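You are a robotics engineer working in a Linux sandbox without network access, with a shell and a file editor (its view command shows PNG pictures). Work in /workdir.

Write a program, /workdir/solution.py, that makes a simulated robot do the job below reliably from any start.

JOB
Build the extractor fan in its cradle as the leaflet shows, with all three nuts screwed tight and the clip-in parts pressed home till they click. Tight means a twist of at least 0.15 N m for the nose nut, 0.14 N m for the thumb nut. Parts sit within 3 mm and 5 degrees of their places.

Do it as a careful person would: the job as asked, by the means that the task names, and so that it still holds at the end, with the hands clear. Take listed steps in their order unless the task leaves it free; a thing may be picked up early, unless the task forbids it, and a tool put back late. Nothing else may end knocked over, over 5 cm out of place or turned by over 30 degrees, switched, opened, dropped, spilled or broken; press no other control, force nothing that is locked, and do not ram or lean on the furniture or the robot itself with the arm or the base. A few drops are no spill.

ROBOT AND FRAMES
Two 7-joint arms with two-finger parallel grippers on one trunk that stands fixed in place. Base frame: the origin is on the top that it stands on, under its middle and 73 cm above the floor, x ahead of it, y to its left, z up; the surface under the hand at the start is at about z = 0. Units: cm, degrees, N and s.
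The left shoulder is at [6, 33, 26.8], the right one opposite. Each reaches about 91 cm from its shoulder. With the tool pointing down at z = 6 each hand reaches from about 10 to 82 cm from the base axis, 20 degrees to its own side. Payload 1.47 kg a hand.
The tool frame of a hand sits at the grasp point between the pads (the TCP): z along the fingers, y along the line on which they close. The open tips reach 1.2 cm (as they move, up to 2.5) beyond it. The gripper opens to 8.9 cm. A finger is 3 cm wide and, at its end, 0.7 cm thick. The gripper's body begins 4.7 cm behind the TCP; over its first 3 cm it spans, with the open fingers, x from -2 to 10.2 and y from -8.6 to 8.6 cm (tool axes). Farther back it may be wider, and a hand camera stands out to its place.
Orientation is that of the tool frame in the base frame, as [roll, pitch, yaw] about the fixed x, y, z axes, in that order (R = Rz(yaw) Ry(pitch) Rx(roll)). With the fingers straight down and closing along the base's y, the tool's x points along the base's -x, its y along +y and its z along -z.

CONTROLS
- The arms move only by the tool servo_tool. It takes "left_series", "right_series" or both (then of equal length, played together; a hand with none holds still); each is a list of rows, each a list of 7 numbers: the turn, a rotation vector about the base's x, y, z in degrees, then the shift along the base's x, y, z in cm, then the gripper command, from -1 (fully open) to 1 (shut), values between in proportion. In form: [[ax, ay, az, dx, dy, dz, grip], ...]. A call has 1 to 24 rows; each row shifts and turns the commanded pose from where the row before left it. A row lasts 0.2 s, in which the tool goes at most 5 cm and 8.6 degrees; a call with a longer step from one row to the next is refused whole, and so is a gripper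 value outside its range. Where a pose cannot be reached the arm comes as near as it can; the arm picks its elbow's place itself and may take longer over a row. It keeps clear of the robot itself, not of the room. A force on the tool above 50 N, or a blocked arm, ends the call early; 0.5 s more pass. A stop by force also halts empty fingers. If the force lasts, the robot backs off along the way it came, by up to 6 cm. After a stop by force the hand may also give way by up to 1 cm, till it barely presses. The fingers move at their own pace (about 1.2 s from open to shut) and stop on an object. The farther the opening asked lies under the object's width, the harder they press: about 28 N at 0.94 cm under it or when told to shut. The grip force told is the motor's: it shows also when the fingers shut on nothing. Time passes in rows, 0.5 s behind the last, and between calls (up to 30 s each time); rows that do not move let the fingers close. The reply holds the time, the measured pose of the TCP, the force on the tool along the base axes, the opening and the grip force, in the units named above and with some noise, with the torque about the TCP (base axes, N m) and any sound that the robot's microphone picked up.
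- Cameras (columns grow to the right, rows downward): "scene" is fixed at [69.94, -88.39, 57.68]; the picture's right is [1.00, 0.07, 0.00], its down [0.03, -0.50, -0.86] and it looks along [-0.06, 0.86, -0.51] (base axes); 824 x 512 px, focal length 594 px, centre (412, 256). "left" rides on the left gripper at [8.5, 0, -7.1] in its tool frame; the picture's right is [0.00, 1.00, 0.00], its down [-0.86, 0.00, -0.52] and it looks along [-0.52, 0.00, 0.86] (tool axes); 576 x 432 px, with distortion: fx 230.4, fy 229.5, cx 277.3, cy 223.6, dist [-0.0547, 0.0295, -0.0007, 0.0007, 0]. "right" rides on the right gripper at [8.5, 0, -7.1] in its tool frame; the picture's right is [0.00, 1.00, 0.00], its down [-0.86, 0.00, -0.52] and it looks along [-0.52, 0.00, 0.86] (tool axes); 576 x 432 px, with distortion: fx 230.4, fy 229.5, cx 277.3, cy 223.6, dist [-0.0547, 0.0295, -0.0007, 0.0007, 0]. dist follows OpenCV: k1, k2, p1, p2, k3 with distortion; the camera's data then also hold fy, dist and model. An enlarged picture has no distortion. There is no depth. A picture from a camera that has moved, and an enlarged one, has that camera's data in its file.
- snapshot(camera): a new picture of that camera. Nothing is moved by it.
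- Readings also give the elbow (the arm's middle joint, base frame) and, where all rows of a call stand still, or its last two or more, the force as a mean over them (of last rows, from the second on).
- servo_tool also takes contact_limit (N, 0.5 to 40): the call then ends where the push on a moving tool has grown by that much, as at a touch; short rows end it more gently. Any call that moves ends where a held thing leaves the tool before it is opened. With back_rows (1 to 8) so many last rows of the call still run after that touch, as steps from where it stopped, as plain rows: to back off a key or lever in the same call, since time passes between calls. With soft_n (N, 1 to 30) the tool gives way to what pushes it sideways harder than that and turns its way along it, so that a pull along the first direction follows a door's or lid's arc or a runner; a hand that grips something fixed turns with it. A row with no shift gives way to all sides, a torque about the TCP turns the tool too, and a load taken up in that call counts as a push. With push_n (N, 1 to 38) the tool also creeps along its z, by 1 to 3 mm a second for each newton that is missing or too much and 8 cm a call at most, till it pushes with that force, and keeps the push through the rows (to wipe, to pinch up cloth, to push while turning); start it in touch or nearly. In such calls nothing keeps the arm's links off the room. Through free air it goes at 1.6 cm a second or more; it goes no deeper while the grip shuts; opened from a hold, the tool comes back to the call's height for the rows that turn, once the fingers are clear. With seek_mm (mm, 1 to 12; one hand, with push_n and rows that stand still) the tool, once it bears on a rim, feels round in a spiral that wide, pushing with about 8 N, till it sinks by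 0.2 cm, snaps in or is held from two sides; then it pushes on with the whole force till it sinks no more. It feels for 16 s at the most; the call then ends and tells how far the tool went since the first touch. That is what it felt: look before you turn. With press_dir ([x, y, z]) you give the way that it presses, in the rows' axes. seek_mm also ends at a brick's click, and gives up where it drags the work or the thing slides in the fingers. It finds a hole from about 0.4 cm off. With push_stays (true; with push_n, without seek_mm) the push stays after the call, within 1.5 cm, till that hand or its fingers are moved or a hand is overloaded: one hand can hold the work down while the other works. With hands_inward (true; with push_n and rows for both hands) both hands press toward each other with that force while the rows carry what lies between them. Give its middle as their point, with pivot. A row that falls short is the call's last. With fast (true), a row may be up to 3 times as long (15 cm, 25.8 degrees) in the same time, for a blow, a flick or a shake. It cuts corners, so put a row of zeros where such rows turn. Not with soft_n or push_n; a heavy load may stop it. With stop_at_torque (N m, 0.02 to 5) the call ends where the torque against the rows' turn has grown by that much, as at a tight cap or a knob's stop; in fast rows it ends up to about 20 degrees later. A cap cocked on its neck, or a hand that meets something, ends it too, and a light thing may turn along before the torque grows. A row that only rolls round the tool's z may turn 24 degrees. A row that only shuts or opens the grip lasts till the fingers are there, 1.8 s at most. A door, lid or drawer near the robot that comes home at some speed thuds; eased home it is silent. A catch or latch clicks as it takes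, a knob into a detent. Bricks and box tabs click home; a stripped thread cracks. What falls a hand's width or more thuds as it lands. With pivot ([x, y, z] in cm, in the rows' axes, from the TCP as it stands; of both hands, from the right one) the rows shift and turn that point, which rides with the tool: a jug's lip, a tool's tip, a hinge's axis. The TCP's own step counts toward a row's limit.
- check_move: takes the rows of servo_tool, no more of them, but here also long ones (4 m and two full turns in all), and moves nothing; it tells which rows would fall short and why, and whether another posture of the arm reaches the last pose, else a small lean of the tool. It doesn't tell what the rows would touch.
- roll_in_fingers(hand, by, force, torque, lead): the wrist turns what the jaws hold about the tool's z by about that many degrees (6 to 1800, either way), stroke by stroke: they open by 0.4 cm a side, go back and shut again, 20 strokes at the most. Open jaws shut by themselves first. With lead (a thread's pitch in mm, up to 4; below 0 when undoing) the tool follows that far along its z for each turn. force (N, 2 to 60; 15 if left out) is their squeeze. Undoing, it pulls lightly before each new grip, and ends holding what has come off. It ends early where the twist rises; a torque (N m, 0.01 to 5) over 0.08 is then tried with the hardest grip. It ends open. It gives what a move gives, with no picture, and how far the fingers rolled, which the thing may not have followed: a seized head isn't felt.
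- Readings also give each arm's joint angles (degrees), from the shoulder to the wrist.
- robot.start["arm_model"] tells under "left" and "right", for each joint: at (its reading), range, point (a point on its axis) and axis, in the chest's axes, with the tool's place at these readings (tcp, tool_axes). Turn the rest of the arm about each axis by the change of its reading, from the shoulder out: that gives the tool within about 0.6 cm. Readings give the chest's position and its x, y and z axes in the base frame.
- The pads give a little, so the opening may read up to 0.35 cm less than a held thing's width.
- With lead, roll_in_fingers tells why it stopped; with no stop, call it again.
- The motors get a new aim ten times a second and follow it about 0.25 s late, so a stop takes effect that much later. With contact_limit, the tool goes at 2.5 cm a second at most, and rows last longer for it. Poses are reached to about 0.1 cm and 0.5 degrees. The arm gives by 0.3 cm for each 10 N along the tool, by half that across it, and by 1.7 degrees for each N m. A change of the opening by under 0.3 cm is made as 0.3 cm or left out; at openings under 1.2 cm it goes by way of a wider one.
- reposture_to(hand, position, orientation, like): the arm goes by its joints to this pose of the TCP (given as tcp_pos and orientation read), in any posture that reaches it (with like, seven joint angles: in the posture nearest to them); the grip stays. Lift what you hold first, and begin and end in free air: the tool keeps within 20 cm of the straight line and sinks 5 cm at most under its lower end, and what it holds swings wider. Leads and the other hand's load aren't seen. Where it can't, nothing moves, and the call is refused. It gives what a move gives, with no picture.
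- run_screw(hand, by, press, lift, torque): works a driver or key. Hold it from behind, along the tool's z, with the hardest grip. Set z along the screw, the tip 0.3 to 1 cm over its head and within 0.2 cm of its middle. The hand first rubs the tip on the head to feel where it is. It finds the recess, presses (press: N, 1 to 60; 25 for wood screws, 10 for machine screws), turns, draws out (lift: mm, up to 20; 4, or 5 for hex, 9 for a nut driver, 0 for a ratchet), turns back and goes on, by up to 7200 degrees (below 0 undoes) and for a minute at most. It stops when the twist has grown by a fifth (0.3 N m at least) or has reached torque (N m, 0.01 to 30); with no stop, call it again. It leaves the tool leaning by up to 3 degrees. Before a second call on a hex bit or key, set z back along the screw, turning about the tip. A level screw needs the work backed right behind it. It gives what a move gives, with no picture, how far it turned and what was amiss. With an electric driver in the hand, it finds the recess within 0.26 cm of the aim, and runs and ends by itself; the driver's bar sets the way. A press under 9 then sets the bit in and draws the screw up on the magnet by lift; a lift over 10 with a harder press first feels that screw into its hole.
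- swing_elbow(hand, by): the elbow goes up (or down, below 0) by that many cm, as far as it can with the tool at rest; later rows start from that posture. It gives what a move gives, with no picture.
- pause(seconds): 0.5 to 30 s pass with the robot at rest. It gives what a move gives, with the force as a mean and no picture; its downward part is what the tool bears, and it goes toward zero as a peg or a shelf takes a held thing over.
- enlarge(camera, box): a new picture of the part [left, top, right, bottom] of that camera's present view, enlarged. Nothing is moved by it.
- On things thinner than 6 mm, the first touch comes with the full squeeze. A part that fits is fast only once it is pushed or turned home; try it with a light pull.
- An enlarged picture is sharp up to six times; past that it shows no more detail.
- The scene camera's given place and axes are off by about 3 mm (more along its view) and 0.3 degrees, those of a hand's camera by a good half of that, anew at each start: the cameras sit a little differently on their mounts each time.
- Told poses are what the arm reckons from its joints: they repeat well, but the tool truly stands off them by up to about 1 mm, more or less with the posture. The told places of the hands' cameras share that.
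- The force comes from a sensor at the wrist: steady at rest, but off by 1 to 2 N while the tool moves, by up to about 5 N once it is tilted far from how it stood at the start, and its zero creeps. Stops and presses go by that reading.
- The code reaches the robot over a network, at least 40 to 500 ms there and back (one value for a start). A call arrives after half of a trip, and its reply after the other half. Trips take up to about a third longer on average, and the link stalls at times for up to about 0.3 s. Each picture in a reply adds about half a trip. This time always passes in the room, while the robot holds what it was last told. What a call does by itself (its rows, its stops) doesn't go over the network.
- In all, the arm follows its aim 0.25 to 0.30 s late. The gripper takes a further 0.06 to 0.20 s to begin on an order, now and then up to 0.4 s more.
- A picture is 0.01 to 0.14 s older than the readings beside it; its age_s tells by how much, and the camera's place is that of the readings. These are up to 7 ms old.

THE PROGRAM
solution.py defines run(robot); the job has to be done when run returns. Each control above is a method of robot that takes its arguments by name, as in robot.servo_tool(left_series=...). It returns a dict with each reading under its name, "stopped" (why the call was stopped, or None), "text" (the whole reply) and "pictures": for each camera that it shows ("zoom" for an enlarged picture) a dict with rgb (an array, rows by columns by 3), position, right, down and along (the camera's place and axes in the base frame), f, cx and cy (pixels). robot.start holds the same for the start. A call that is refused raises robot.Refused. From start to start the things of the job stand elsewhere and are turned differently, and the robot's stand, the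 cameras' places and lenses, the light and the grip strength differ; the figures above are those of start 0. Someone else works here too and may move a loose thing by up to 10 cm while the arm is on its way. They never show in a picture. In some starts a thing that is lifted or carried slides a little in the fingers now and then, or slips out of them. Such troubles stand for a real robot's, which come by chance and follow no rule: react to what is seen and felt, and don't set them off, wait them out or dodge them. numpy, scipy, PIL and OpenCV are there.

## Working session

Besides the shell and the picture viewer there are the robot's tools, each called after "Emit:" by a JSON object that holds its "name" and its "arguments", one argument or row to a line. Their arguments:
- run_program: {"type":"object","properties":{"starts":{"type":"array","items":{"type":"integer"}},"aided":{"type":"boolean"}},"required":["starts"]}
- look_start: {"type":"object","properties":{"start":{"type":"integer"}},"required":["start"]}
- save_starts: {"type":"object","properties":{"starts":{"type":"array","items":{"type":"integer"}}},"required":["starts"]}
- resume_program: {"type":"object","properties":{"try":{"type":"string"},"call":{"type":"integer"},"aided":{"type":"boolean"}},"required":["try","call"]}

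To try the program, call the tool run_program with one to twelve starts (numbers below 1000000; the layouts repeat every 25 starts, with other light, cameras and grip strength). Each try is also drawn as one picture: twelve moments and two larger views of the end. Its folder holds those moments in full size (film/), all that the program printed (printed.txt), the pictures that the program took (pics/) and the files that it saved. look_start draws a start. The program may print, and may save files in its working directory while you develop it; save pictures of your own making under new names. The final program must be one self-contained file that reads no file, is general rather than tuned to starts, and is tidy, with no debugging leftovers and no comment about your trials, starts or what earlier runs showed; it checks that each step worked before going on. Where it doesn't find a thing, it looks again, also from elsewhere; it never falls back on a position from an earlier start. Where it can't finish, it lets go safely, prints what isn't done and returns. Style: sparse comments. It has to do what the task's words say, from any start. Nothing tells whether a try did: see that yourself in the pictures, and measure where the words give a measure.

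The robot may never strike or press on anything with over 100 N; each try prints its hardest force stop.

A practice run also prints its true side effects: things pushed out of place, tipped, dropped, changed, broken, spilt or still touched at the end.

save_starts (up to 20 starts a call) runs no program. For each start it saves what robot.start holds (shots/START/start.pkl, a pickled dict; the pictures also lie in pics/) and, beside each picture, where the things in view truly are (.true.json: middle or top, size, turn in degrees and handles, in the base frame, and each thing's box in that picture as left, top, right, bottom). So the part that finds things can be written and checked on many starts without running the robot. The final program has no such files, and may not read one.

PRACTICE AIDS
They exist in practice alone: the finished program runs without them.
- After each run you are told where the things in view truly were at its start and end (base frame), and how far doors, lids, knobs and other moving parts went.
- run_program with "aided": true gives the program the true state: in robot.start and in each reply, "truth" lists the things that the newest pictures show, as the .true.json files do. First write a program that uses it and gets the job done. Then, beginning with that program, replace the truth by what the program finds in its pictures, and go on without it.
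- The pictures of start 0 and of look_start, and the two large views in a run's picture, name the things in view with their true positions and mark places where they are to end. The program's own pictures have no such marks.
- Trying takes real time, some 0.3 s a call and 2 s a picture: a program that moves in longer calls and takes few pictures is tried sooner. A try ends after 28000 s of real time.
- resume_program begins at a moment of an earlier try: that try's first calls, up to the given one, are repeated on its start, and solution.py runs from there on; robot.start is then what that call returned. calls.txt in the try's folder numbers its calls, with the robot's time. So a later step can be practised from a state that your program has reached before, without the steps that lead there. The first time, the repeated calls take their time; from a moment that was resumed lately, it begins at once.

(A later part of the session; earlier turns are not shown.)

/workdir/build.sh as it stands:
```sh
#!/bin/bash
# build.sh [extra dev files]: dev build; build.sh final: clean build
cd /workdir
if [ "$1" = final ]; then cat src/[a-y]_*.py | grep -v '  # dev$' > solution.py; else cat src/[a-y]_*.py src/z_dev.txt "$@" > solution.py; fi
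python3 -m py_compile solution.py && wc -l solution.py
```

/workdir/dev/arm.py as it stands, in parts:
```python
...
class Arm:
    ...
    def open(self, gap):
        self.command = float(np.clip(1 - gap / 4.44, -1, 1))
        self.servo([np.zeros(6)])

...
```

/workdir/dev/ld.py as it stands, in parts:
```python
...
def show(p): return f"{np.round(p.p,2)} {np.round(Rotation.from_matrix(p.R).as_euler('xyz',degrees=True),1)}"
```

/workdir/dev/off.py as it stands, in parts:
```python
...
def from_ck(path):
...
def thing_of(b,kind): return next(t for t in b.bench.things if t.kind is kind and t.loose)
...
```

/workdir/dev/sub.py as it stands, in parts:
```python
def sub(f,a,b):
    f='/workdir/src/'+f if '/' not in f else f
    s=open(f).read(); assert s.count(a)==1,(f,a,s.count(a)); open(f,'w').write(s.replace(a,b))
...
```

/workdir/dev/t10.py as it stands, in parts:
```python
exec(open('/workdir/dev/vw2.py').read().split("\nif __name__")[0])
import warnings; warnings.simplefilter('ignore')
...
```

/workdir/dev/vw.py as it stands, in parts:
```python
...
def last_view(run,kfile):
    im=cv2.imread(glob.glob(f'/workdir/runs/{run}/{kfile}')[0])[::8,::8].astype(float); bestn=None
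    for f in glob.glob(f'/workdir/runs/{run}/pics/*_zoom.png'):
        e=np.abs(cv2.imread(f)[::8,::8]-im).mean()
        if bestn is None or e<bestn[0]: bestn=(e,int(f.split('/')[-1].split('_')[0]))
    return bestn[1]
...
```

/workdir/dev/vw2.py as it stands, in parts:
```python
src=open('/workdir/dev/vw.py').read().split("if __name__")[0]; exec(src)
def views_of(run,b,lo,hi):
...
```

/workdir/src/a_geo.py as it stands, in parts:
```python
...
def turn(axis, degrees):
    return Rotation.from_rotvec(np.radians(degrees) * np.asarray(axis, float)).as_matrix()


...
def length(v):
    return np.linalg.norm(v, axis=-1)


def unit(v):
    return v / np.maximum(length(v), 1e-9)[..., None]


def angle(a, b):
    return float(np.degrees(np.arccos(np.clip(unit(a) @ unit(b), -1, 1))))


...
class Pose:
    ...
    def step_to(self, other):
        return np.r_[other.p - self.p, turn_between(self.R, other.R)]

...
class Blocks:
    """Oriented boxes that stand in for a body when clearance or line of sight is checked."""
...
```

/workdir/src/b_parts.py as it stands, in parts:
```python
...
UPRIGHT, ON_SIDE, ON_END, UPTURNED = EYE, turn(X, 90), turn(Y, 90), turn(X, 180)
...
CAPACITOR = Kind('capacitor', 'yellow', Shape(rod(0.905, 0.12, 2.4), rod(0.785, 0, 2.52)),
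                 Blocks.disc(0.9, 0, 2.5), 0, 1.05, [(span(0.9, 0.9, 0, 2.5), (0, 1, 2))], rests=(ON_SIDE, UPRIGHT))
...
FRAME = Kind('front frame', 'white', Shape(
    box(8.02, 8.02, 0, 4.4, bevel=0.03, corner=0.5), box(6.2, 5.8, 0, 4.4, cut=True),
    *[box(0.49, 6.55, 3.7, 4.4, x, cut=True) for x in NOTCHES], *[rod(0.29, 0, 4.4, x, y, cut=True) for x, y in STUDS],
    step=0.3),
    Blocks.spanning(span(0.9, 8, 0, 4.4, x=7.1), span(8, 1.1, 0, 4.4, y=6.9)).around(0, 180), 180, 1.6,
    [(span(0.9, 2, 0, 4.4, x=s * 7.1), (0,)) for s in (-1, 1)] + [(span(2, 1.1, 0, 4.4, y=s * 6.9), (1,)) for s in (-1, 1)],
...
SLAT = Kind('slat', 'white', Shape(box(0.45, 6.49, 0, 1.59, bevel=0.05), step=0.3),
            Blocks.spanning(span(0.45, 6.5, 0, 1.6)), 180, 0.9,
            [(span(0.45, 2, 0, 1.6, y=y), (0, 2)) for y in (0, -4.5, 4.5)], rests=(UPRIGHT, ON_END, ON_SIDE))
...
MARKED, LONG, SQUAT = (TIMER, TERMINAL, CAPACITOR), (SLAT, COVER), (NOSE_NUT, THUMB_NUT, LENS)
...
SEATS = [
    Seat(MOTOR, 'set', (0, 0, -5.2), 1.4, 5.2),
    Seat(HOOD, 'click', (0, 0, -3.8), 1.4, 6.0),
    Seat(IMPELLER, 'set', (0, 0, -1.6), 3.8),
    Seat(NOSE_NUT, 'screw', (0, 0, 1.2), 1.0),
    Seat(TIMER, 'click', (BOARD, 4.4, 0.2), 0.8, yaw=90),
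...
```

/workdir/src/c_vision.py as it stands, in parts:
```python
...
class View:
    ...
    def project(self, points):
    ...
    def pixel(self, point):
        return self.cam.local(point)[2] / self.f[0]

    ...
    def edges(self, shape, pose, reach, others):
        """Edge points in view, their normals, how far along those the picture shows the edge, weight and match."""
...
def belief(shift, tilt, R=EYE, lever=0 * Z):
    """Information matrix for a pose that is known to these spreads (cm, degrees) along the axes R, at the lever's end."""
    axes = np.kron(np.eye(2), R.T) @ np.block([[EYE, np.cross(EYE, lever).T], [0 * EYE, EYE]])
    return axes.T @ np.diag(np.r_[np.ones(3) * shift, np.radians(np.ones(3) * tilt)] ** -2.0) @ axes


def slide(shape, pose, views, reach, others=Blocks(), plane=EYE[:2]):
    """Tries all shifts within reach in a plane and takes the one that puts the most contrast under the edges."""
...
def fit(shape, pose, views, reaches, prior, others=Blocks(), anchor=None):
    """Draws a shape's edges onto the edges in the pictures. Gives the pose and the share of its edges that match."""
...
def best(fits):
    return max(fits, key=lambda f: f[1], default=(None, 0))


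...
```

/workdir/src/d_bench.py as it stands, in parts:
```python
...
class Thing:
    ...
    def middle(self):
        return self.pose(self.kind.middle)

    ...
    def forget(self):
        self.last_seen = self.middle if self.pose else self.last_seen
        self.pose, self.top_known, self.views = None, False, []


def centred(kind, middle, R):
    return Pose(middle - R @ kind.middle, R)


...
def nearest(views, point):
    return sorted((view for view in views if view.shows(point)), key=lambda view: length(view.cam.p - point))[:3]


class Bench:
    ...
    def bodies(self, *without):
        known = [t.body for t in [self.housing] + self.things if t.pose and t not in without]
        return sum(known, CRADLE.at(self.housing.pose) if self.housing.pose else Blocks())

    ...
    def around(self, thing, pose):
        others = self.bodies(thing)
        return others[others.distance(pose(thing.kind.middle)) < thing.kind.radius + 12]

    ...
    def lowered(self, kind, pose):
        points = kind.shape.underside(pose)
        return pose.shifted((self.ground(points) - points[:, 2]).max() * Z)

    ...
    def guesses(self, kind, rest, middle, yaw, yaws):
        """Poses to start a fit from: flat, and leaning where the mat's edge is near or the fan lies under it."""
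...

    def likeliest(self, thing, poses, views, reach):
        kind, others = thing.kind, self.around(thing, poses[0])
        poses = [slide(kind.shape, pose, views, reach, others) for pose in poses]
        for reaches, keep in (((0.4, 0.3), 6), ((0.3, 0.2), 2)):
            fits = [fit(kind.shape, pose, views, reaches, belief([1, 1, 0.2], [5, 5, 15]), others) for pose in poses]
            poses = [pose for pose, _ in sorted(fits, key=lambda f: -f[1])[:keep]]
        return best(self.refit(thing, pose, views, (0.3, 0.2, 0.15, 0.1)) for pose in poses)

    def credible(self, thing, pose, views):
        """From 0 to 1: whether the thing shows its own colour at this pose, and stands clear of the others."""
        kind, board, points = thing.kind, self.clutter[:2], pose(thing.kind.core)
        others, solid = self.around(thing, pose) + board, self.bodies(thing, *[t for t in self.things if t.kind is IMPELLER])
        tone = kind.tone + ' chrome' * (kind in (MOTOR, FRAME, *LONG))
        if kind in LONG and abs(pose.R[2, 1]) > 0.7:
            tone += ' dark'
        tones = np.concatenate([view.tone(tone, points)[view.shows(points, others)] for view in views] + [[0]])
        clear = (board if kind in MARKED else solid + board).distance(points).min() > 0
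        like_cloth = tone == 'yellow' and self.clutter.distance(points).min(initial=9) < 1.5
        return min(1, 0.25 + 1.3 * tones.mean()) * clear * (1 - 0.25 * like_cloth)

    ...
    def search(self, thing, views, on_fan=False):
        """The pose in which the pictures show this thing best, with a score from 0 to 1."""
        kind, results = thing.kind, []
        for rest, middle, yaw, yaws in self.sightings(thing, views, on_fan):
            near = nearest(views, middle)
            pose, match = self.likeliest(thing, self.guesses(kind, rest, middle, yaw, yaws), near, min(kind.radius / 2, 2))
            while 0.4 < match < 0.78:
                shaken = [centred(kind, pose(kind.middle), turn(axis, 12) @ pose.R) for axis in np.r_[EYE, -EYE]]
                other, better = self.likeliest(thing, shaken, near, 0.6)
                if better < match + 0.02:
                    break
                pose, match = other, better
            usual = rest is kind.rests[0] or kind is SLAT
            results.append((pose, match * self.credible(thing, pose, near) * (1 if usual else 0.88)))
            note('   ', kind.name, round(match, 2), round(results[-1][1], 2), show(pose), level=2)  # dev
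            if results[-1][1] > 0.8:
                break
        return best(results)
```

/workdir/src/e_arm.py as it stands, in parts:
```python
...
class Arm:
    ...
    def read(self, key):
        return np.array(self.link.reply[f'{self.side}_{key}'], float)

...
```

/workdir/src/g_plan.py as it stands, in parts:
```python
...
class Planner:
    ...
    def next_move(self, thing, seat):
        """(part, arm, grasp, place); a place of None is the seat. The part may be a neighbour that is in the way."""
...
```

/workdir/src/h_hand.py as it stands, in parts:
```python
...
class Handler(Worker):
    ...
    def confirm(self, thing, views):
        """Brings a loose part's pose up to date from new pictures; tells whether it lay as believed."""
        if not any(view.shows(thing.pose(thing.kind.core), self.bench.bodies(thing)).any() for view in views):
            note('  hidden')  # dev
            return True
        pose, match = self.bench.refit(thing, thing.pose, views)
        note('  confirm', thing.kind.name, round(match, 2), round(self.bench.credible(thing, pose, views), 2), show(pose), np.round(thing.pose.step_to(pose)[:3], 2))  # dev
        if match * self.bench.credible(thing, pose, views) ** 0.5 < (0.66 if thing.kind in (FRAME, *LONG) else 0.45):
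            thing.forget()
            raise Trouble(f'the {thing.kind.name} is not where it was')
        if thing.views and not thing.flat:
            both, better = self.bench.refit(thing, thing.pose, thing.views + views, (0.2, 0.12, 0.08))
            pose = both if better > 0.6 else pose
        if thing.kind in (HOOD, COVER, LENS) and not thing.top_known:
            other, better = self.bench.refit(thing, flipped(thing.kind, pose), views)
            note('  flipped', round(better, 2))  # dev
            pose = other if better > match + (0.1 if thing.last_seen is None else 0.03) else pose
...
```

```bash
cd /workdir; cat src/g_plan.py
```

```text
# ---------------------------------------------------------------- grasps and places

class Grasp:
    """hold: the tool's pose in the part's frame. slack: how far each jaw stands off the part before and after."""

    def __init__(self, hold, width, slack=0.5):
        self.hold, self.width, self.slack = hold, width, slack

    @property
    def opening(self):
        return self.width + 2 * self.slack


def grasp_at(tip, y, z, width):
    return Grasp(Pose(tip - z * tip_reach(width), np.c_[np.cross(y, z), y, z]), width)


def closings(kind, up):
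    """The handles, each with a nearly level direction for the jaws and its width that way."""
    for handle, axes in kind.handles:
        ways = [sign * EYE[i] for i in axes for sign in (1, -1)]
        if kind.round:
            level = unit(np.cross(up + 1e-6 * X, Z))
            ways = [way for way in ways if way[2]] + [turn(Z, a) @ level for a in range(0, 360, 20)]
        yield from ((handle, way, 2 * handle.half[0] @ way ** 2) for way in ways if abs(way @ up) < 0.5)


def fitting_grasps(kind):
    narrowest = min(width for _, _, width in closings(kind, Z))
    return [grasp_at(handle.mid[0] * [1, 1, 0] + kind.tips * Z, y, -Z, width)
            for handle, y, width in closings(kind, Z) if width < narrowest + 1 and (kind is FRAME or not handle.mid[0, 1])]


@lru_cache(None)
def moving_grasps(kind, up, new_up):
    """Grasps that take a part lying with one side up and can put it down with another side up, the best first."""
    ups, found = unit(np.array([up, new_up])), []
    floors = (kind.body.corners @ ups.T).min(0) + 0.17
    for handle, y, width in closings(kind, ups[0]):
        a = X if abs(y[2]) > 0.5 else Z
        b = np.cross(y, a)
        ha, hb = handle.half[0] @ a ** 2, 0.4 if kind.round and a is Z else handle.half[0] @ b ** 2
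        u, v = np.mgrid[-0.9:0.91:0.2, -0.9:0.91:0.2].reshape(2, -1, 1)
        face = handle.mid[0] + u * ha * a + v * hb * b
        for tilt in range(-55, 56, 5):
            z = turn(y, tilt) @ unit((ups[0] @ y) * y - ups[0])
            x = np.cross(y, z)
            if (ups @ x).min() < -0.6 or (ups @ z).max() > -0.55 or abs(ups[1] @ y) > 0.3:
                continue
            edge = np.abs(ups @ x) * 1.55 + np.abs(ups @ y) * (width / 2 + 1.2)
            for shift, back in product((0, -0.5, 0.5, -1, 1, -1.5, 1.5, -1.9, 1.9), (0, 0.3, 0.7)):
                start = handle.mid[0] + shift * x
                depth = min(((ups @ start - edge - floors) / -(ups @ z)).min(), ((face - start) @ z).max(), 1.2) - back
                pad = (np.abs((face - start) @ x) < 1.5) & ((face - start) @ z < depth)
                area = pad.mean() * 4 * ha * hb
                grasp = grasp_at(start + depth * z, y, z, width)
                if area > min(0.5, 2 * ha * hb) and (kind.radius < 4 or PALM.at(grasp.hold).clearance(kind.body) > 0.05):
                    lean = sum(angle(z, -way) for way in ups) + 15 * max(0, -(ups @ x).min())
                    off_middle = 12 * abs(shift) + 10 * abs(handle.mid[0, 1]) * (kind is SLAT)
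                    found.append((lean + 40 / min(area, 4) + off_middle + 10 * back + 3 * width, grasp))
    return [grasp for _, grasp in sorted(found, key=lambda f: f[0])]


def skew_grasps(kind, up):
    """Grasps across a small part's corners. The jaws turn it square as they shut."""
    corners = kind.body.corners - kind.middle
    for depth, tilt, shift, yaw in product((1, 0.25), (0, 15, -15), (0, 0.6, -0.6), range(0, 360, 15)):
        y = turn(up, yaw) @ unit(np.cross(up, X + Y + Z))
        z, width = turn(y, tilt) @ -up, np.ptp(corners @ y)
        tip = kind.middle + (depth * ((corners @ up).min() + abs(tilt) / 36) + 0.3) * up + shift * np.cross(y, z)
        if width < 6.5 and kind not in LONG + SQUAT:
            yield grasp_at(tip, y, z, width)


def rest_side(kind, up):
    """The side that is up when the part has settled from this lean."""
    if kind.round and abs(up[2]) < 0.7:
        return unit(up * [1, 1, 0])
    return np.where(np.abs(up) == np.abs(up).max(), np.sign(up), 0)


def key(v):
    return tuple(np.round(v, 2) + 0.0)


def some(options):
    """The first few, and then a sample of the rest."""
    return chain(islice(options, 4), islice(options, 0, 64, 8))


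class Planner:
    def __init__(self, bench, arms):
        self.bench, self.arms = bench, arms
        self.margin, self.failed = 0.2, []
        self.taken = FINISHED_FAN.at(bench.housing.pose)

    def scene(self, *without):
        return self.bench.obstacles(*without) + self.bench.bodies(*without).grown(self.margin)

    def hover(self, arm, tool):
        """A pose behind this one, from which the part can be looked at and approached."""
        poses = (tool.shifted(-back * tool.R[:, 2]) for back in (7, 5, 3.5))
        return next((pose for pose in poses if arm.solve(pose) is not None), None)

    def workable(self, arm, kind, pose, grasp, scene, slacks=(0.6, 0.3)):
        """The grasp with as much slack as there is room for, or None where the arm cannot hold the part so."""
        tool = pose * grasp.hold
        if length(tool([0, 0, -24.5]) - arm.shoulder) > 73 or PALM.at(tool).clearance(scene) < 0.5:
            return None
        for slack in slacks:
            jaws = fingers(grasp.width + 2 * slack)
            if (jaws + fingers(grasp.width)).at(tool).clearance(scene) > 0.05 and \
                    (jaws + PALM).at(grasp.hold).clearance(kind.body) > 0.05:
                q = arm.solve(tool)
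                if q is not None and self.hover(arm, tool) and arm.forearm(q).clearance(scene) > 1:
                    return Grasp(grasp.hold, grasp.width, slack)
                return None
        return None

    def seatings(self, arm, thing, seat, grasp):
        """The turns about its axis at which this arm can put the part on its seat, the handiest first."""
        scene, place, found = self.bench.obstacles(thing), self.bench.base(seat).pose * seat.pose, []
        for yaw in range(0, 360, 30 if seat.kind.round else seat.kind.spin):
            turned = Pose(R=turn(Z, yaw))
            if self.workable(arm, seat.kind, place * turned, grasp, scene, [0.25]):
                found.append((abs(arm.solve(place * turned * grasp.hold)[6]), turned))
        return [turned for _, turned in sorted(found, key=lambda f: f[0])]

    def picks(self, kind, pose, grasps, scene):
        arms = sorted(self.arms, key=lambda arm: length(pose.p - arm.shoulder))
        for slack, grasp, arm in product((0.6, 0.3), grasps, arms):
            if (roomy := self.workable(arm, kind, pose, grasp, scene, [slack])) and \
                    all(length((pose * grasp.hold).step_to(tool)) > 0.45 for tool in self.failed):
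                yield arm, roomy

    def onward(self, thing, pose, seat, scene):
        """Picks that bring the part nearer its seat, each with the side that is up after it; None for the seat itself."""
        kind, up = thing.kind, pose.R[2]
        if up[2] > 0.997:
            for arm, grasp in self.picks(kind, pose, fitting_grasps(kind), scene):
                if self.seatings(arm, thing, seat, grasp):
                    yield arm, grasp, None
        else:
            # A long part on its side is too long to be taken by its ends, so it is stood on one of them first.
            sides = [Y, -Y, X, -X] if up[2] < -0.5 else [Y, -Y] if kind in LONG and abs(up[0]) > 0.7 else [Z]
            # A finger is too wide to turn a squat part all the way, so that is put down leaning and settles by itself.
            for lean, side in product((0, 15, 24) if kind in SQUAT else (0,), sides):
                side = turn(unit(np.cross(side, up)), min(lean, angle(side, up))) @ side
                grasps = moving_grasps(kind, key(up), key(side))[:150]
                yield from ((arm, grasp, side) for arm, grasp in self.picks(kind, pose, grasps, scene))

    def spots(self, thing):
        """Bare places on the mat, the roomy and near ones first."""
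        bench, size = self.bench, 2.5 if thing.kind in (MOTOR, *LONG) else thing.kind.radius
        grid = bench.mat.pose(np.mgrid[-14:14.1:1.0, -40:40.1:1.0, 0:1].reshape(3, -1).T)
        others = bench.bodies(thing) + self.taken
        room = np.minimum(others.distance(grid).min(1), others.distance(grid + 5.8 * Z).min(1)) - size
        room[length(grid - next((t.middle for t in bench.things if t.kind is FRAME and t.pose), 0)) < 9] = -9
        cost = 0.12 * length(grid - thing.middle) + 0.15 * np.abs(grid[:, 0] - 48) - np.minimum(room, 7)
        cost[(room < 0.5 - 0.3 * size) | (bench.off_mat(grid).max(1) > -min(size + 1.5, 8.5))] = np.inf
        for _ in range(25):
            i = cost.argmin()
            if cost[i] == np.inf:
                return
            yield grid[i]
            cost[length(grid - grid[i]) < 5] = np.inf

    def places(self, arm, thing, grasp, side):
        """Poses on the mat, with that side up, at which this arm can put the part down."""
        kind, scene = thing.kind, self.scene(thing) + self.taken
        bodies = self.bench.bodies(thing) + self.taken
        level = turn(unit(np.cross(side + 1e-6 * X, Z)), angle(side, Z))
        now = Pose(R=thing.pose.R @ level.T).yaw
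        for spot in self.spots(thing):
            for yaw in sorted(range(-180, 180, 30), key=abs):
                pose = self.bench.lowered(kind, centred(kind, spot, turn(Z, now + yaw) @ level))
                body = kind.body.at(pose)
                if self.bench.off_mat(body.corners).max() < -0.3 and body.clearance(bodies) > 1 and \
                        self.workable(arm, kind, pose, grasp, scene, [0.6]):
                    yield pose

    def relocations(self, thing, scene):
        kind, up = thing.kind, thing.pose.R[2]
        flat = rest_side(kind, up)
        for grasps, side in ((moving_grasps(kind, key(up), key(flat)), flat), (list(skew_grasps(kind, up)), up)):
            yield from ((arm, grasp, side) for arm, grasp in self.picks(kind, thing.pose, grasps, scene))

    def hemmed_in(self, thing):
        """Whether the finished fan would keep the hands from this part."""
        return thing.body.clearance(self.taken, 12) < 12 and not any(self.relocations(thing, self.scene(thing) + self.taken))

    def aside(self, thing, away_from):
        for arm, grasp, side in islice(self.relocations(thing, self.scene(thing)), 4):
            for place in self.places(arm, thing, grasp, side):
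                if thing.kind.body.at(place).clearance(away_from, 9) > 7:
                    return thing, arm, grasp, place
        return None

    def advance(self, thing, pose, seat, scene):
        """(arm, grasp, place) for a move from this pose to the seat, or to a place from which the part gets on."""
        for arm, grasp, side in some(self.onward(thing, pose, seat, scene)):
            if side is None:
                return arm, grasp, None
            for place in islice(self.places(arm, thing, grasp, side), 40):
                if any(self.onward(thing, self.bench.levelled(thing.kind, place, 35) or place, seat, scene)):
                    return arm, grasp, place
        return None

    def next_move(self, thing, seat):
        """(part, arm, grasp, place); a place of None is the seat. The part may be a neighbour that is in the way."""
        for self.margin in (0.25, 0.05):
            scene = self.scene(thing)
            if move := self.advance(thing, thing.pose, seat, scene):
                return thing, *move
            for arm, grasp, side in some(self.relocations(thing, scene)):
                for place in islice(self.places(arm, thing, grasp, side), 60):
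                    if self.advance(thing, place, seat, scene):
                        return thing, arm, grasp, place
            gaps = {t: t.body.clearance(thing.body, 6) for t in self.bench.things if t.loose and t.pose and t is not thing}
            near = sorted((t for t in gaps if gaps[t] < 6), key=gaps.get)
            for group in [[t] for t in near[:3]] + [near]:
                if any(self.relocations(thing, self.scene(thing, *group))):
                    for other in group:
                        if move := self.aside(other, thing.body):
                            return move
        return None

    def pushers(self, thing, way, far):
        """Arms, and poses from which their shut fingers can push the part that far along the way."""
        scene, body, jaws = self.scene(thing), thing.body, fingers(0)
        floor = max(body.corners[:, 2].min(), self.bench.ground(thing.middle, 6))
        level = np.c_[np.cross(Z, way), way, -Z]
        leans = [EYE] + [turn(turn(Z, yaw) @ way, lean) for lean in (7, 15, 25, 35) for yaw in range(0, 360, 90)]
        for lean, across, spin in product(leans, (0, 0.5, -0.5, 1, -1), range(0, 360, 90)):
            tool = Pose(R=lean @ level @ turn(Z, spin))
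            tips = thing.middle + across * level[:, 0] - (thing.kind.radius + 2.5) * way
            tool.p = np.r_[(tips - tool([0, 0, tip_reach(0)]))[:2], floor + 0.25 - jaws.at(tool).corners[:, 2].min()]
            while (room := jaws.at(tool).clearance(body)) > 0.6 and (thing.middle - tool.p) @ way > 0:
                tool = tool.shifted((room - 0.5) * way)
            path = [tool.shifted(k * way) for k in np.linspace(0, far + 0.5, 5)] + [tool.shifted(-4 * tool.R[:, 2])]
            if jaws.at(tool.shifted(1.3 * way)).clearance(body) < -0.4 and \
                    all(jaws.at(p).clearance(scene) > 0.05 and PALM.at(p).clearance(scene + body) > 0.5 for p in path):
                yield from ((arm, tool) for arm in self.arms if all(arm.solve(p) is not None for p in path)
                            and arm.forearm(arm.solve(tool)).clearance(scene) > 1)

    def shove(self, thing):
        """(arm, tool, shift) that pushes a part out to where the jaws get round it."""
        bench, kind, up = self.bench, thing.kind, thing.pose.R[2]
        scene, bodies = self.scene(thing), bench.bodies(thing) + bench.clutter + bench.mat.body
        along = unit(thing.pose.R[:, 1 if abs(up[1]) < 0.7 else 0] * [1, 1, 0]) if kind in LONG else bench.mat.pose.R[:, 0]
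        grasps = moving_grasps(kind, key(up), key(rest_side(kind, up))) + list(skew_grasps(kind, up))
        room, beyond = min(thing.body.clearance(bodies), 0) - 0.3, bench.off_mat(thing.middle)
        for far, yaw in product((4, 7, 10, 13, 17), (90, 270, 0, 180, 20, 340, 160, 200, 45, 135, 225, 315)):
            way = turn(Z, yaw) @ along
            if (bench.off_mat(thing.middle + far * way) < np.maximum(beyond + 0.5, 0)).all() and \
                    all(thing.body.at(Pose(k * way)).clearance(bodies) > room for k in range(1, far + 1)) and \
                    any(self.picks(kind, thing.pose.shifted((far - 1) * way), grasps[::len(grasps) // 150 + 1], scene)):
                for arm, tool in self.pushers(thing, way, far):
                    return arm, tool, (far + 0.5) * way
        return None
```

```bash
cd /workdir; cat > dev/t20.py <<'E'
exec(open('/workdir/dev/vw2.py').read().split("if __name__")[0])
run='044_start65'
b=from_ck(run+'/ck05.pkl')
calls=[int(l.split()[0]) for l in open(f'/workdir/runs/{run}/calls.txt') if 'enlarge' in l]
nums=sorted(int(f.split('/')[-1].split('_')[0]) for f in glob.glob(f'/workdir/runs/{run}/pics/*_zoom.png'))
print(len(calls),len(nums))
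lo,hi=nums[calls.index(364)],nums[calls.index(370)]
V=views_of(run,b,lo,hi); t=thing_of(b,CAPACITOR); t.forget()
tiles=[]
for vs in (V[:2],V[2:]):
    p,s=b.bench.search(t,vs); print(show(p),s)
    for v in vs:
        P,N,off,w,m=v.edges(CAPACITOR.shape,p,0.1,Blocks()); print(len(P),m.mean())
        uv=v.project(P); c=uv.mean(0).astype(int); r=int(3/v.pixel(p.p)); K=400/(2*r)
        im=cv2.resize(v.image[max(c[1]-r,0):c[1]+r,max(c[0]-r,0):c[0]+r].astype(np.uint8),(400,400),interpolation=cv2.INTER_CUBIC)
        im2=im.copy()
        for u,mm in zip(uv,m): cv2.circle(im2,tuple(((u+0.5-(c-r))*K).astype(int)),2,(0,255,0) if mm>0.5 else (255,0,0),-1)
        tiles.append(np.vstack([im,im2]))
cv2.imwrite('/tmp/o.png',np.hstack(tiles)[...,::-1])
E
python3 dev/t20.py
```

```text
Traceback (most recent call last):
  File "/workdir/dev/t20.py", line 1, in <module>
    exec(open('/workdir/dev/vw2.py').read().split("if __name__")[0])
    ~~~~^^^^^^^^^^^^^^^^^^^^^^^^^^^^^^^^^^^^^^^^^^^^^^^^^^^^^^^^^^^^
  File "<string>", line 1
    src=open('/workdir/dev/vw.py').read().split("
                                                ^
SyntaxError: unterminated string literal (detected at line 1)
```

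View /tmp/o.png

```text
The path /tmp/o.png does not exist. Please provide a valid path.
```

```bash
cd /workdir; sed -i '1s/.*/exec(open("\/workdir\/dev\/vw2.py").read().split("\\nif __name__")[0])/' dev/t20.py; python3 dev/t20.py
```

```text
380 380
[56.67 14.28  1.2 ] [ 0.   0.  12.1] 0.45546008537210203
97 0.22141756698332912
97 0.8592674385198833
[56.74 14.21  1.17] [-0.  0.  0.] 0.510303738984817
124 0.23250651808497183
123 0.9504973214259023
```

View /tmp/o.png

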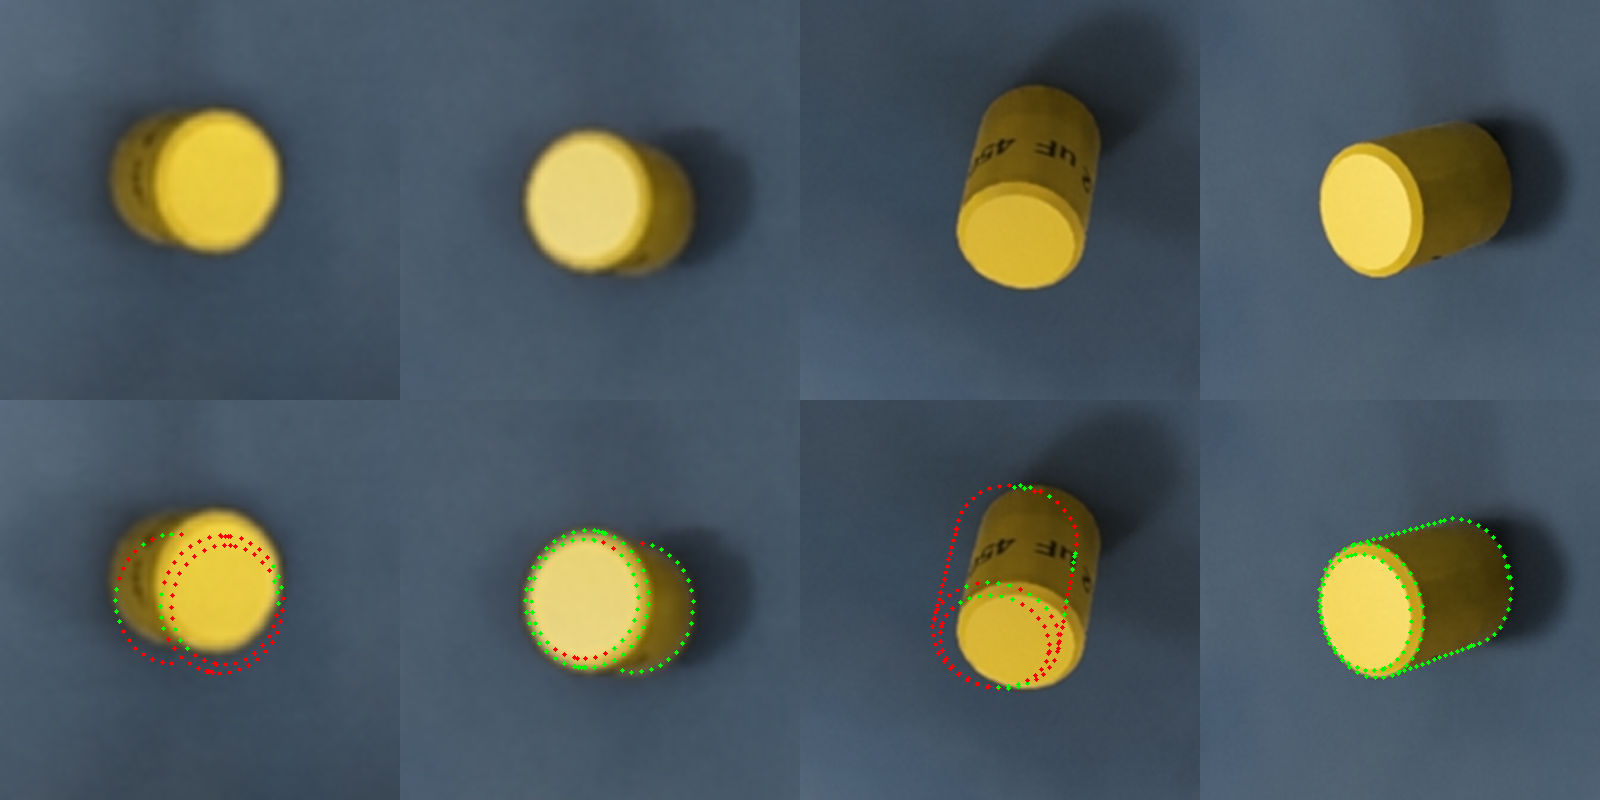

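```bash
cd /workdir; head -24 runs/044_start65/log.txt | cut -c1-150; cat > dev/t21.py <<'E'
exec(open("/workdir/dev/vw2.py").read().split("\nif __name__")[0])
import sys,json
for run in sorted(os.listdir('/workdir/runs')):
    if not run.startswith(tuple(sys.argv[1:])): continue
    b=from_ck(run+'/ck00.pkl')
    nums=sorted(int(f.split('/')[-1].split('_')[0]) for f in glob.glob(f'/workdir/runs/{run}/pics/*_zoom.png'))
    V=views_of(run,b,nums[8],nums[19])
    out={0:[],1:[]}
    for t in b.bench.things:
        if not t.pose or t.kind in (SLAT,): continue
        near=nearest(V,t.middle)
        ps=[fit(t.kind.shape,t.pose,[v],(0.4,0.3,0.2,0.1),belief([0.5,0.5,0.01],0.1),b.bench.bodies(t)) for v in near]
        ps=[p.p for p,m in ps if m>0.6]
        if len(ps)>1: out[int(t.middle[1]<0)].append(round(max(length(a-c) for a in ps for c in ps),2))
    print(run,[ (np.round(a.skew.p,2).tolist(),np.round(np.degrees(Pose().step_to(a.skew)[3:]),2).tolist(),np.round(a.offset,2).tolist()) for a in b.arms[:1]],out[0],out[1])
E
python3 dev/t21.py 044 043 | sed 's/np.float64//g'
```

```text
found front frame  0.94 [ 47.3  -29.51   1.24] [ 0.   0.  -0.1]
found wiring cover  0.93 [ 62.9  -26.83   1.18] [ -0.    0.  174.3]
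found slat  0.83 [62.42 27.4   1.13] [-0.  -0.  -0.2]
found slat  0.83 [53.41 27.47  1.13] [-0.  -0.  -0.2]
found slat  0.79 [57.91 27.44  1.12] [ 0.   0.  -0.3]
found slat  0.89 [44.11 27.24  0.92] [-0.5  9.4 -0.3]
found slat  0.79 [48.89 27.24  1.14] [ 0.   0.  -0.3]
found impeller  0.71 [43.82 11.29  1.24] [-0.   0.  42.6]
found hood  0.64 [54.63 14.67  1.17] [-0.   0.  18.8]
found nose nut  0.73 [62.13  7.03  1.23] [0. 0. 0.]
found motor  0.8 [66.9  23.41  1.11] [-0. -0. 53.]
found thumb nut  0.75 [63.37 17.11  1.18] [-0.  -0.   0.1]
found thumb nut  0.68 [63.36 11.96  1.22] [0.  0.  0.2]
found terminal block  0.87 [ 38.89 -41.17   2.01] [90.   0.  74.3]
found capacitor  0.77 [ 52.62 -18.16   2.1 ] [90.   0.  80.3]
found timer module  0.82 [ 69.15 -32.35   1.85] [110.8  16.   57.3]
found pilot lens  0.82 [ 50.57 -43.92   1.22] [-0.  0. -0.]
== step 0 motor call 47 t=126
t=126 motor left slack 0.6 lean 0 -> None
  confirm motor 0.84 1.0 [66.88 23.52  1.19] [ 0.  -0.  53.7] [-0.02  0.11  0.08]
  took motor left 3.61 3.6
  hold 0.81 [0.06 0.01 0.  ] [ 0.2 -0.1 -0.2] | slid 0.83 [0.   0.02 0.05] [ 0.3 -0.2 -0.2]
  base 0.92 [ 0.1   0.03 -0.05] [ 0.    0.11 -0.04]
  lowered 0.06 of 1.4 [0.01 0.02] [-0.1 -0.2  0.4] [-0.02 -0.01  0.01]
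043_start38 [([0.14, -0.03, -0.06], [-0.06, 0.21, -0.01], [0.01, -0.08, 0.01])] [(0.06), (0.08), (0.04), (0.02), (0.06), (0.09)] [(0.09), (0.11), (0.1), (0.04), (0.01), (0.06)]
043_start39 [([0.13, 0.15, -0.04], [0.24, 0.08, -0.07], [-0.03, -0.08, 0.01])] [(0.12), (0.08), (0.18), (0.05), (0.18)] [(0.18), (0.19), (0.02), (0.01), (0.0), (0.03), (0.2)]
043_start44 [([-0.03, 0.1, 0.04], [-0.08, -0.23, 0.04], [-0.05, 0.01, 0.01])] [(0.01), (0.04), (0.03), (0.06), (0.05), (0.12)] [(0.08), (0.11), (0.06), (0.06), (0.0), (0.1)]
043_start47 [([0.04, -0.06, 0.11], [-0.07, 0.18, -0.34], [0.04, -0.02, 0.0])] [(0.12), (0.15), (0.04), (0.07), (0.19)] [(0.03), (0.05), (0.01), (0.02), (0.03), (0.01), (0.03)]
043_start50 [([0.22, 0.03, -0.39], [-0.0, 0.07, -0.11], [-0.07, -0.03, 0.01])] [(0.04), (0.07), (0.06), (0.04), (0.12), (0.05)] [(0.21), (0.19), (0.24), (0.07), (0.02), (0.06)]
043_start51 [([-0.01, -0.02, -0.14], [0.11, 0.15, -0.17], [0.08, 0.1, 0.01])] [(0.04), (0.04), (0.06), (0.06), (0.09)] [(0.03), (0.05), (0.08), (0.03), (0.11), (0.16), (0.01)]
043_start52 [([-0.01, 0.12, -0.06], [0.08, 0.08, -0.12], [0.05, -0.09, 0.01])] [(0.04), (0.05), (0.09), (0.01), (0.07), (0.04)] [(0.03), (0.06), (0.0), (0.06), (0.06), (0.04)]
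043_start53 [([0.17, 0.03, 0.16], [0.02, 0.02, -0.19], [0.07, -0.02, -0.0])] [(0.0), (0.11), (0.03), (0.04), (0.05), (0.08)] [(0.07), (0.05), (0.06), (0.07), (0.07), (0.08)]
043_start54 [([0.12, 0.03, -0.14], [0.06, 0.23, -0.33], [-0.12, -0.05, -0.0])] [(0.17), (0.15), (0.08), (0.1), (0.04), (0.08)] [(0.09), (0.09), (0.06), (0.1), (0.12), (0.1)]
043_start55 [([0.36, 0.11, -0.01], [-0.08, -0.23, 0.01], [-0.04, 0.07, 0.0])] [(0.11), (0.04), (0.04), (0.13), (0.11), (0.03)] [(0.14), (0.18), (0.03), (0.19), (0.01), (0.15)]
043_start56 [([0.16, 0.04, -0.18], [0.1, -0.14, -0.14], [0.09, -0.11, 0.01])] [(0.11), (0.08), (0.08), (0.06), (0.09)] [(0.1), (0.15), (0.06), (0.03), (0.02), (0.16), (0.11)]
043_start57 [([0.0, 0.16, -0.22], [-0.0, 0.02, 0.0], [0.04, -0.01, 0.01])] [(0.08), (0.09), (0.16), (0.1), (0.08), (0.13)] [(0.06), (0.09), (0.03), (0.05), (0.07), (0.1)]
044_start58 [([0.0, -0.08, 0.07], [0.0, 0.02, -0.06], [-0.01, -0.05, 0.01])] [(0.03), (0.11), (0.06), (0.04), (0.07), (0.1)] [(0.06), (0.06), (0.02), (0.03), (0.05), (0.04)]
044_start59 [([0.11, 0.01, -0.05], [-0.07, -0.27, -0.11], [0.05, -0.02, 0.01])] [(0.14), (0.14), (0.12), (0.18), (0.17)] [(0.06), (0.1), (0.07), (0.06), (0.05), (0.03), (0.12)]
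044_start60 [([0.03, 0.19, -0.17], [-0.01, 0.1, -0.32], [0.07, -0.01, 0.0])] [(0.07), (0.12), (0.09), (0.17), (0.1), (0.07)] [(0.1), (0.01), (0.11), (0.02), (0.04), (0.05)]
044_start61 [([-0.04, 0.11, 0.1], [0.03, -0.01, 0.09], [0.13, -0.07, 0.0])] [(0.18), (0.09), (0.07), (0.1), (0.08), (0.11)] [(0.04), (0.08), (0.02), (0.05), (0.03), (0.07)]
044_start62 [([-0.08, -0.04, 0.06], [0.01, 0.02, -0.0], [-0.03, -0.08, 0.0])] [(0.06), (0.1), (0.12), (0.15), (0.02), (0.02)] [(0.19), (0.16), (0.05), (0.05), (0.06), (0.18)]
044_start65 [([0.2, -0.08, 0.2], [-0.05, -0.6, -0.12], [-0.06, 0.0, 0.0])] [(0.17), (0.34), (0.14), (0.13), (0.13), (0.18)] [(0.06), (0.04), (0.05), (0.15), (0.07), (0.06)]
044_start66 [([-0.03, -0.18, -0.2], [0.05, 0.19, -0.18], [-0.0, 0.01, 0.0])] [(0.06), (0.11), (0.02), (0.08), (0.07), (0.04)] [(0.11), (0.09), (0.01), (0.03), (0.01), (0.07)]
044_start67 [([-0.07, 0.06, -0.18], [-0.02, -0.21, 0.04], [-0.1, 0.01, -0.0])] [(0.09), (0.06), (0.03), (0.14), (0.09), (0.11)] [(0.17), (0.12), (0.15), (0.12), (0.06), (0.04)]
044_start68 [([-0.06, 0.07, -0.05], [0.04, -0.05, -0.22], [0.06, -0.04, 0.01])] [(0.08), (0.06), (0.12), (0.04), (0.1)] [(0.06), (0.05), (0.01), (0.02), (0.05), (0.02), (0.07)]
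044_start70 [([0.19, 0.21, 0.4], [0.06, -0.02, -0.09], [0.05, -0.17, -0.01])] [(0.07), (0.17), (0.05), (0.07), (0.01), (0.02)] [(0.08), (0.06), (0.03), (0.09), (0.05), (0.05)]
044_start71 [([0.09, -0.02, 0.02], [-0.1, -0.17, -0.04], [0.1, 0.01, 0.0])] [(0.07), (0.05), (0.06), (0.02), (0.04), (0.08)] [(0.05), (0.03), (0.03), (0.03), (0.02), (0.06)]
044_start73 [([0.01, -0.02, -0.08], [-0.04, -0.04, 0.23], [0.05, -0.04, 0.0])] [(0.03), (0.05), (0.09), (0.02), (0.02), (0.09)] [(0.05), (0.07), (0.02), (0.05), (0.05), (0.07)]
```

```bash
cd /workdir; cat > /tmp/p.py <<'E'
exec(open('/workdir/dev/sub.py').read())
sub('d_bench.py','''    def likeliest(self, thing, poses, views, reach):''','''    def propped(self, kind, pose):
        """The pose with one side or another raised, as on a neighbour."""
        return [self.lowered(kind, centred(kind, pose(kind.middle), turn(unit(np.cross(Z, way)), lean) @ pose.R))
                for way in np.r_[pose.R.T, -pose.R.T] if abs(way[2]) < 0.7 for lean in (12, 24, 36, 50)]

    def likeliest(self, thing, poses, views, reach):''')
sub('d_bench.py','''    def credible(self, thing, pose, views):''','''    def least_match(self, thing, pose, views):
        """The match in the worst of these pictures, which may disagree by a few millimetres."""
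        prior, others = belief([0.2, 0.2, 0.01], 0.1), self.around(thing, pose)
        return min((fit(thing.kind.shape, pose, [view], (0.4, 0.3, 0.15, 0.08), prior, others)[1] for view in views), default=0)

    def credible(self, thing, pose, views):''')
sub('d_bench.py','''            near = nearest(views, middle)
            pose, match = self.likeliest(thing, self.guesses(kind, rest, middle, yaw, yaws), near, min(kind.radius / 2, 2))
''','''            near, reach = nearest(views, middle), min(kind.radius / 2, 2)
            pose, match = self.likeliest(thing, self.guesses(kind, rest, middle, yaw, yaws), near, reach)
            if 0.1 < match < 0.6 and thing.last_seen is not None and not on_fan:
                pose, match = best([(pose, match), self.likeliest(thing, self.propped(kind, pose), near, reach)])
''')
sub('d_bench.py','''            usual = rest is kind.rests[0] or kind is SLAT
''','''            match, usual = max(match, self.least_match(thing, pose, near)), rest is kind.rests[0] or kind is SLAT
''')
sub('h_hand.py','''        if match * self.bench.credible(thing, pose, views) ** 0.5 < (0.66 if thing.kind in (FRAME, *LONG) else 0.45):
''','''        score = max(match, self.bench.least_match(thing, pose, views)) * self.bench.credible(thing, pose, views) ** 0.5
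        if score < (0.66 if thing.kind in (FRAME, *LONG) else 0.45):
''')
E
cat dev/sub.py; python3 /tmp/p.py; ./build.sh; python3 dev/t20.py; grep -n "8[89][0-9]\.[0-9] s\|9[0-3][0-9]\.[0-9] s" runs/044_start68/calls.txt | head -40; cat dev/t10.py
```

```text
def sub(f,a,b):
    f='/workdir/src/'+f if '/' not in f else f
    s=open(f).read(); assert s.count(a)==1,(f,a,s.count(a)); open(f,'w').write(s.replace(a,b))
def cut(f,a,b,new):
    """replace from the start of a up to the start of b (b None: end of file)"""
    f='/workdir/src/'+f if '/' not in f else f
    s=open(f).read(); assert s.count(a)==1,(f,a,s.count(a)); i=s.index(a); j=s.index(b,i+1) if b else len(s)
    open(f,'w').write(s[:i]+new+s[j:])
1981 solution.py
380 380
[56.66 14.28  1.2 ] [0.  0.  2.3] 0.5886205527478044
97 0.22015410854376863
97 0.8621472345714724
[56.74 14.21  1.17] [-0.  0.  0.] 0.5763277602353704
124 0.23250651808497183
123 0.9504973214259023
546:546 880.0 s enlarge
547:547 881.5 s servo_tool
548:548 883.4 s reposture_to
549:549 884.3 s servo_tool
550:550 886.4 s servo_tool
551:551 886.5 s enlarge
552:552 889.2 s servo_tool
553:553 891.1 s servo_tool
554:554 892.6 s servo_tool
555:555 894.9 s servo_tool
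556:556 896.4 s servo_tool
557:557 897.8 s reposture_to
558:558 898.7 s servo_tool
559:559 900.2 s servo_tool
560:560 901.9 s servo_tool
561:561 903.9 s reposture_to
562:562 904.0 s enlarge
563:563 906.0 s reposture_to
564:564 906.2 s enlarge
565:565 910.5 s reposture_to
566:566 910.7 s enlarge
567:567 912.8 s reposture_to
568:568 912.9 s enlarge
569:569 921.3 s reposture_to
570:570 921.5 s enlarge
571:571 925.3 s reposture_to
572:572 925.4 s enlarge
573:573 930.0 s reposture_to
574:574 930.2 s enlarge
575:575 933.8 s reposture_to
576:576 933.9 s enlarge
577:577 937.0 s reposture_to
578:578 937.1 s enlarge
1032:1032 1880.6 s reposture_to
1033:1033 1880.7 s enlarge
1034:1034 1883.4 s reposture_to
1035:1035 1883.5 s enlarge
1036:1036 1886.9 s reposture_to
1037:1037 1887.0 s enlarge
1038:1038 1889.8 s reposture_to
exec(open('/workdir/dev/vw2.py').read().split("\nif __name__")[0])
import warnings; warnings.simplefilter('ignore')
def one(run):
    b=from_ck(run+'/ck00.pkl'); B=b.bench
    N=sorted(int(f.split('/')[-1].split('_')[0]) for f in glob.glob(f'/workdir/runs/{run}/pics/*_zoom.json'))
    V=views_of(run,b,N[8],N[19]); old=[t.pose for t in B.things]; c0=B.clutter; out=[]
    for t in B.things: t.pose=None
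    B.find_clutter(V); out.append(f'{len(V)} leaflet moved {np.round(B.clutter.mid[0]-c0.mid[0],2)} {angle(B.clutter.axes[0][1],c0.axes[0][1]):.0f} cloth {len(B.clutter.mid)-2}/{len(c0.mid)-2}')
    for t in B.things:
        p,sc=B.search(t,V); t.pose=p if sc>.55 else None
        d=min([length(o(t.kind.middle)-p(t.kind.middle)) for o,u in zip(old,B.things) if o and u.kind is t.kind and p] or [99])
        if sc<.68 or d>.4: out.append(f'{t.kind.name} {sc:.2f} d={d:.1f} {p and show(p)}')
    pickle.dump([t.pose and (t.pose.p,t.pose.R) for t in B.things],open(f'/workdir/dev/sv_{run}.pkl','wb'))
    return run+' '+' | '.join(out)
if __name__=='__main__':
    from multiprocessing import Pool
    cv2.setNumThreads(1)
    with Pool(2) as p:
        for r in p.imap(one,sorted(f.split('/')[-2] for a in sys.argv[1:] for f in glob.glob(f'/workdir/runs/{a}*/ck00.pkl'))): print(r,flush=True)
```

```bash
cd /workdir; cat > /tmp/p.py <<'E'
exec(open('/workdir/dev/sub.py').read())
sub('d_bench.py','''        prior, others = belief([0.2, 0.2, 0.01], 0.1), self.around(thing, pose)
        return min((fit(thing.kind.shape, pose, [view], (0.4, 0.3, 0.15, 0.08), prior, others)[1] for view in views), default=0)
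''','''        shape, others, prior = thing.kind.shape, self.around(thing, pose), belief([0.1, 0.1, 0.01], 0.1)
        return min((fit(shape, slide(shape, pose, [view], 0.45, others), [view], (0.15, 0.08), prior, others)[1]
                    for view in views), default=0)
''')
E
python3 /tmp/p.py; ./build.sh; python3 dev/t20.py; cat > dev/t22.py <<'E'
exec(open("/workdir/dev/vw2.py").read().split("\nif __name__")[0])
import time
run='044_start68'
b=from_ck(run+'/ck08.pkl')
calls=[int(l.split()[0]) for l in open(f'/workdir/runs/{run}/calls.txt') if 'enlarge' in l]
nums=sorted(int(f.split('/')[-1].split('_')[0]) for f in glob.glob(f'/workdir/runs/{run}/pics/*_zoom.png'))
t=thing_of(b,FRAME); t.forget()
for lo,hi in ((562,564),(570,592)):
    V=views_of(run,b,nums[calls.index(lo)],nums[[i for i,c in enumerate(calls) if c<=hi][-1]]); t0=time.time()
    p,s=b.bench.search(t,V); print(len(V),show(p),p(FRAME.middle),s,time.time()-t0)
t.pose=p; t0=time.time()
m=b.planner.next_move(t,SEATS[8]); print(m and (m[0].kind.name,m[1].side,show(p*m[2].hold),m[2].slack,m[3] and show(m[3])),time.time()-t0)
E
python3 dev/t22.py
```

```text
1982 solution.py
380 380
[56.66 14.28  1.2 ] [0.  0.  2.3] 0.583830511969026
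97 0.22015410854376863
97 0.8621472345714724
[56.74 14.21  1.17] [-0.  0.  0.] 0.791042401335582
124 0.23250651808497183
123 0.9504973214259023
2 [ 49.86 -25.16   4.32] [ -0.1 -22.6 104.7] [ 50.07 -25.98   6.35] 0.9613131275739825 2.2501237392425537
11 [ 49.85 -25.18   4.26] [ -0.3 -22.7 104.6] [ 50.05 -26.     6.29] 0.9704488178255942 2.9900050163269043
('front frame', 'right', '[ 51.82 -32.82   4.73] [ 157.3    0.3 -165.5]', 0.6, '[ 55.32 -31.51   1.2 ] [  0.    0.  134.5]') 0.7446362972259521
```

```bash
cd /workdir; cat > dev/t23.py <<'E'
exec(open("/workdir/dev/vw2.py").read().split("\nif __name__")[0])
import time
for run in ('044_start68','044_start60','044_start71'):
  for name,rest in (('upturned',UPTURNED),('side',ON_SIDE),('end',ON_END)):
    b=from_ck(run+'/ck08.pkl'); t=thing_of(b,FRAME)
    t.pose=b.bench.lowered(FRAME,centred(FRAME,t.middle,turn(Z,t.pose.yaw)@rest)); out=[]
    for k in range(6):
        t0=time.time(); m=b.planner.next_move(t,SEATS[8])
        if not m: out.append('STUCK'); break
        part,arm,g,place=m
        out.append(f'{part.kind.name} {arm.side} lean {angle((part.pose*g.hold).R[:,2],-Z):.0f} -> {place and show(place)} {time.time()-t0:.0f}s')
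        if place is None: break
        part.pose=place
    print(run,name,*out,sep='\n    ')
E
python3 dev/t23.py
```

```text
044_start68
    upturned
    front frame right lean 35 -> [ 58.52 -33.77   9.22] [ 90.   -0.  125.1] 0s
    front frame right lean 35 -> [ 56.33 -40.51   1.2 ] [0.  0.  5.1] 0s
    front frame right lean 0 -> None 0s
044_start68
    side
    front frame right lean 35 -> [ 55.31 -30.51   1.2 ] [  0.    0.  125.1] 0s
    front frame right lean 0 -> None 0s
044_start68
    end
    front frame right lean 55 -> [ 55.31 -30.51   1.2 ] [ 0.   0.  95.1] 0s
    front frame right lean 0 -> None 0s
044_start60
    upturned
    front frame right lean 35 -> [ 50.42 -33.67   9.21] [ 90.   -0.  120.4] 0s
    front frame right lean 35 -> [ 46.32 -33.56   1.19] [   0.     0.  -179.6] 0s
    front frame right lean 0 -> None 0s
044_start60
    side
    front frame right lean 35 -> [ 51.32 -32.56   1.19] [   0.     0.  -179.6] 0s
    front frame right lean 0 -> None 0s
044_start60
    end
    front frame right lean 55 -> [ 41.32 -35.57   1.19] [ 0.   0.  90.4] 0s
    front frame right lean 0 -> None 0s
044_start71
    upturned
    front frame right lean 35 -> [ 48.16 -41.34   9.22] [90.  -0.  -0.1] 0s
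    front frame right lean 55 -> [ 51.16 -40.55   1.2 ] [ 0.   0.  -0.1] 0s
    front frame right lean 0 -> None 0s
044_start71
    side
    front frame right lean 55 -> [ 48.16 -40.54   1.2 ] [ 0.   0.  -0.1] 0s
    front frame right lean 0 -> None 0s
044_start71
    end
    front frame right lean 35 -> [ 53.16 -41.55   1.2 ] [ 0.   0.  29.9] 0s
    front frame right lean 0 -> None 0s
```

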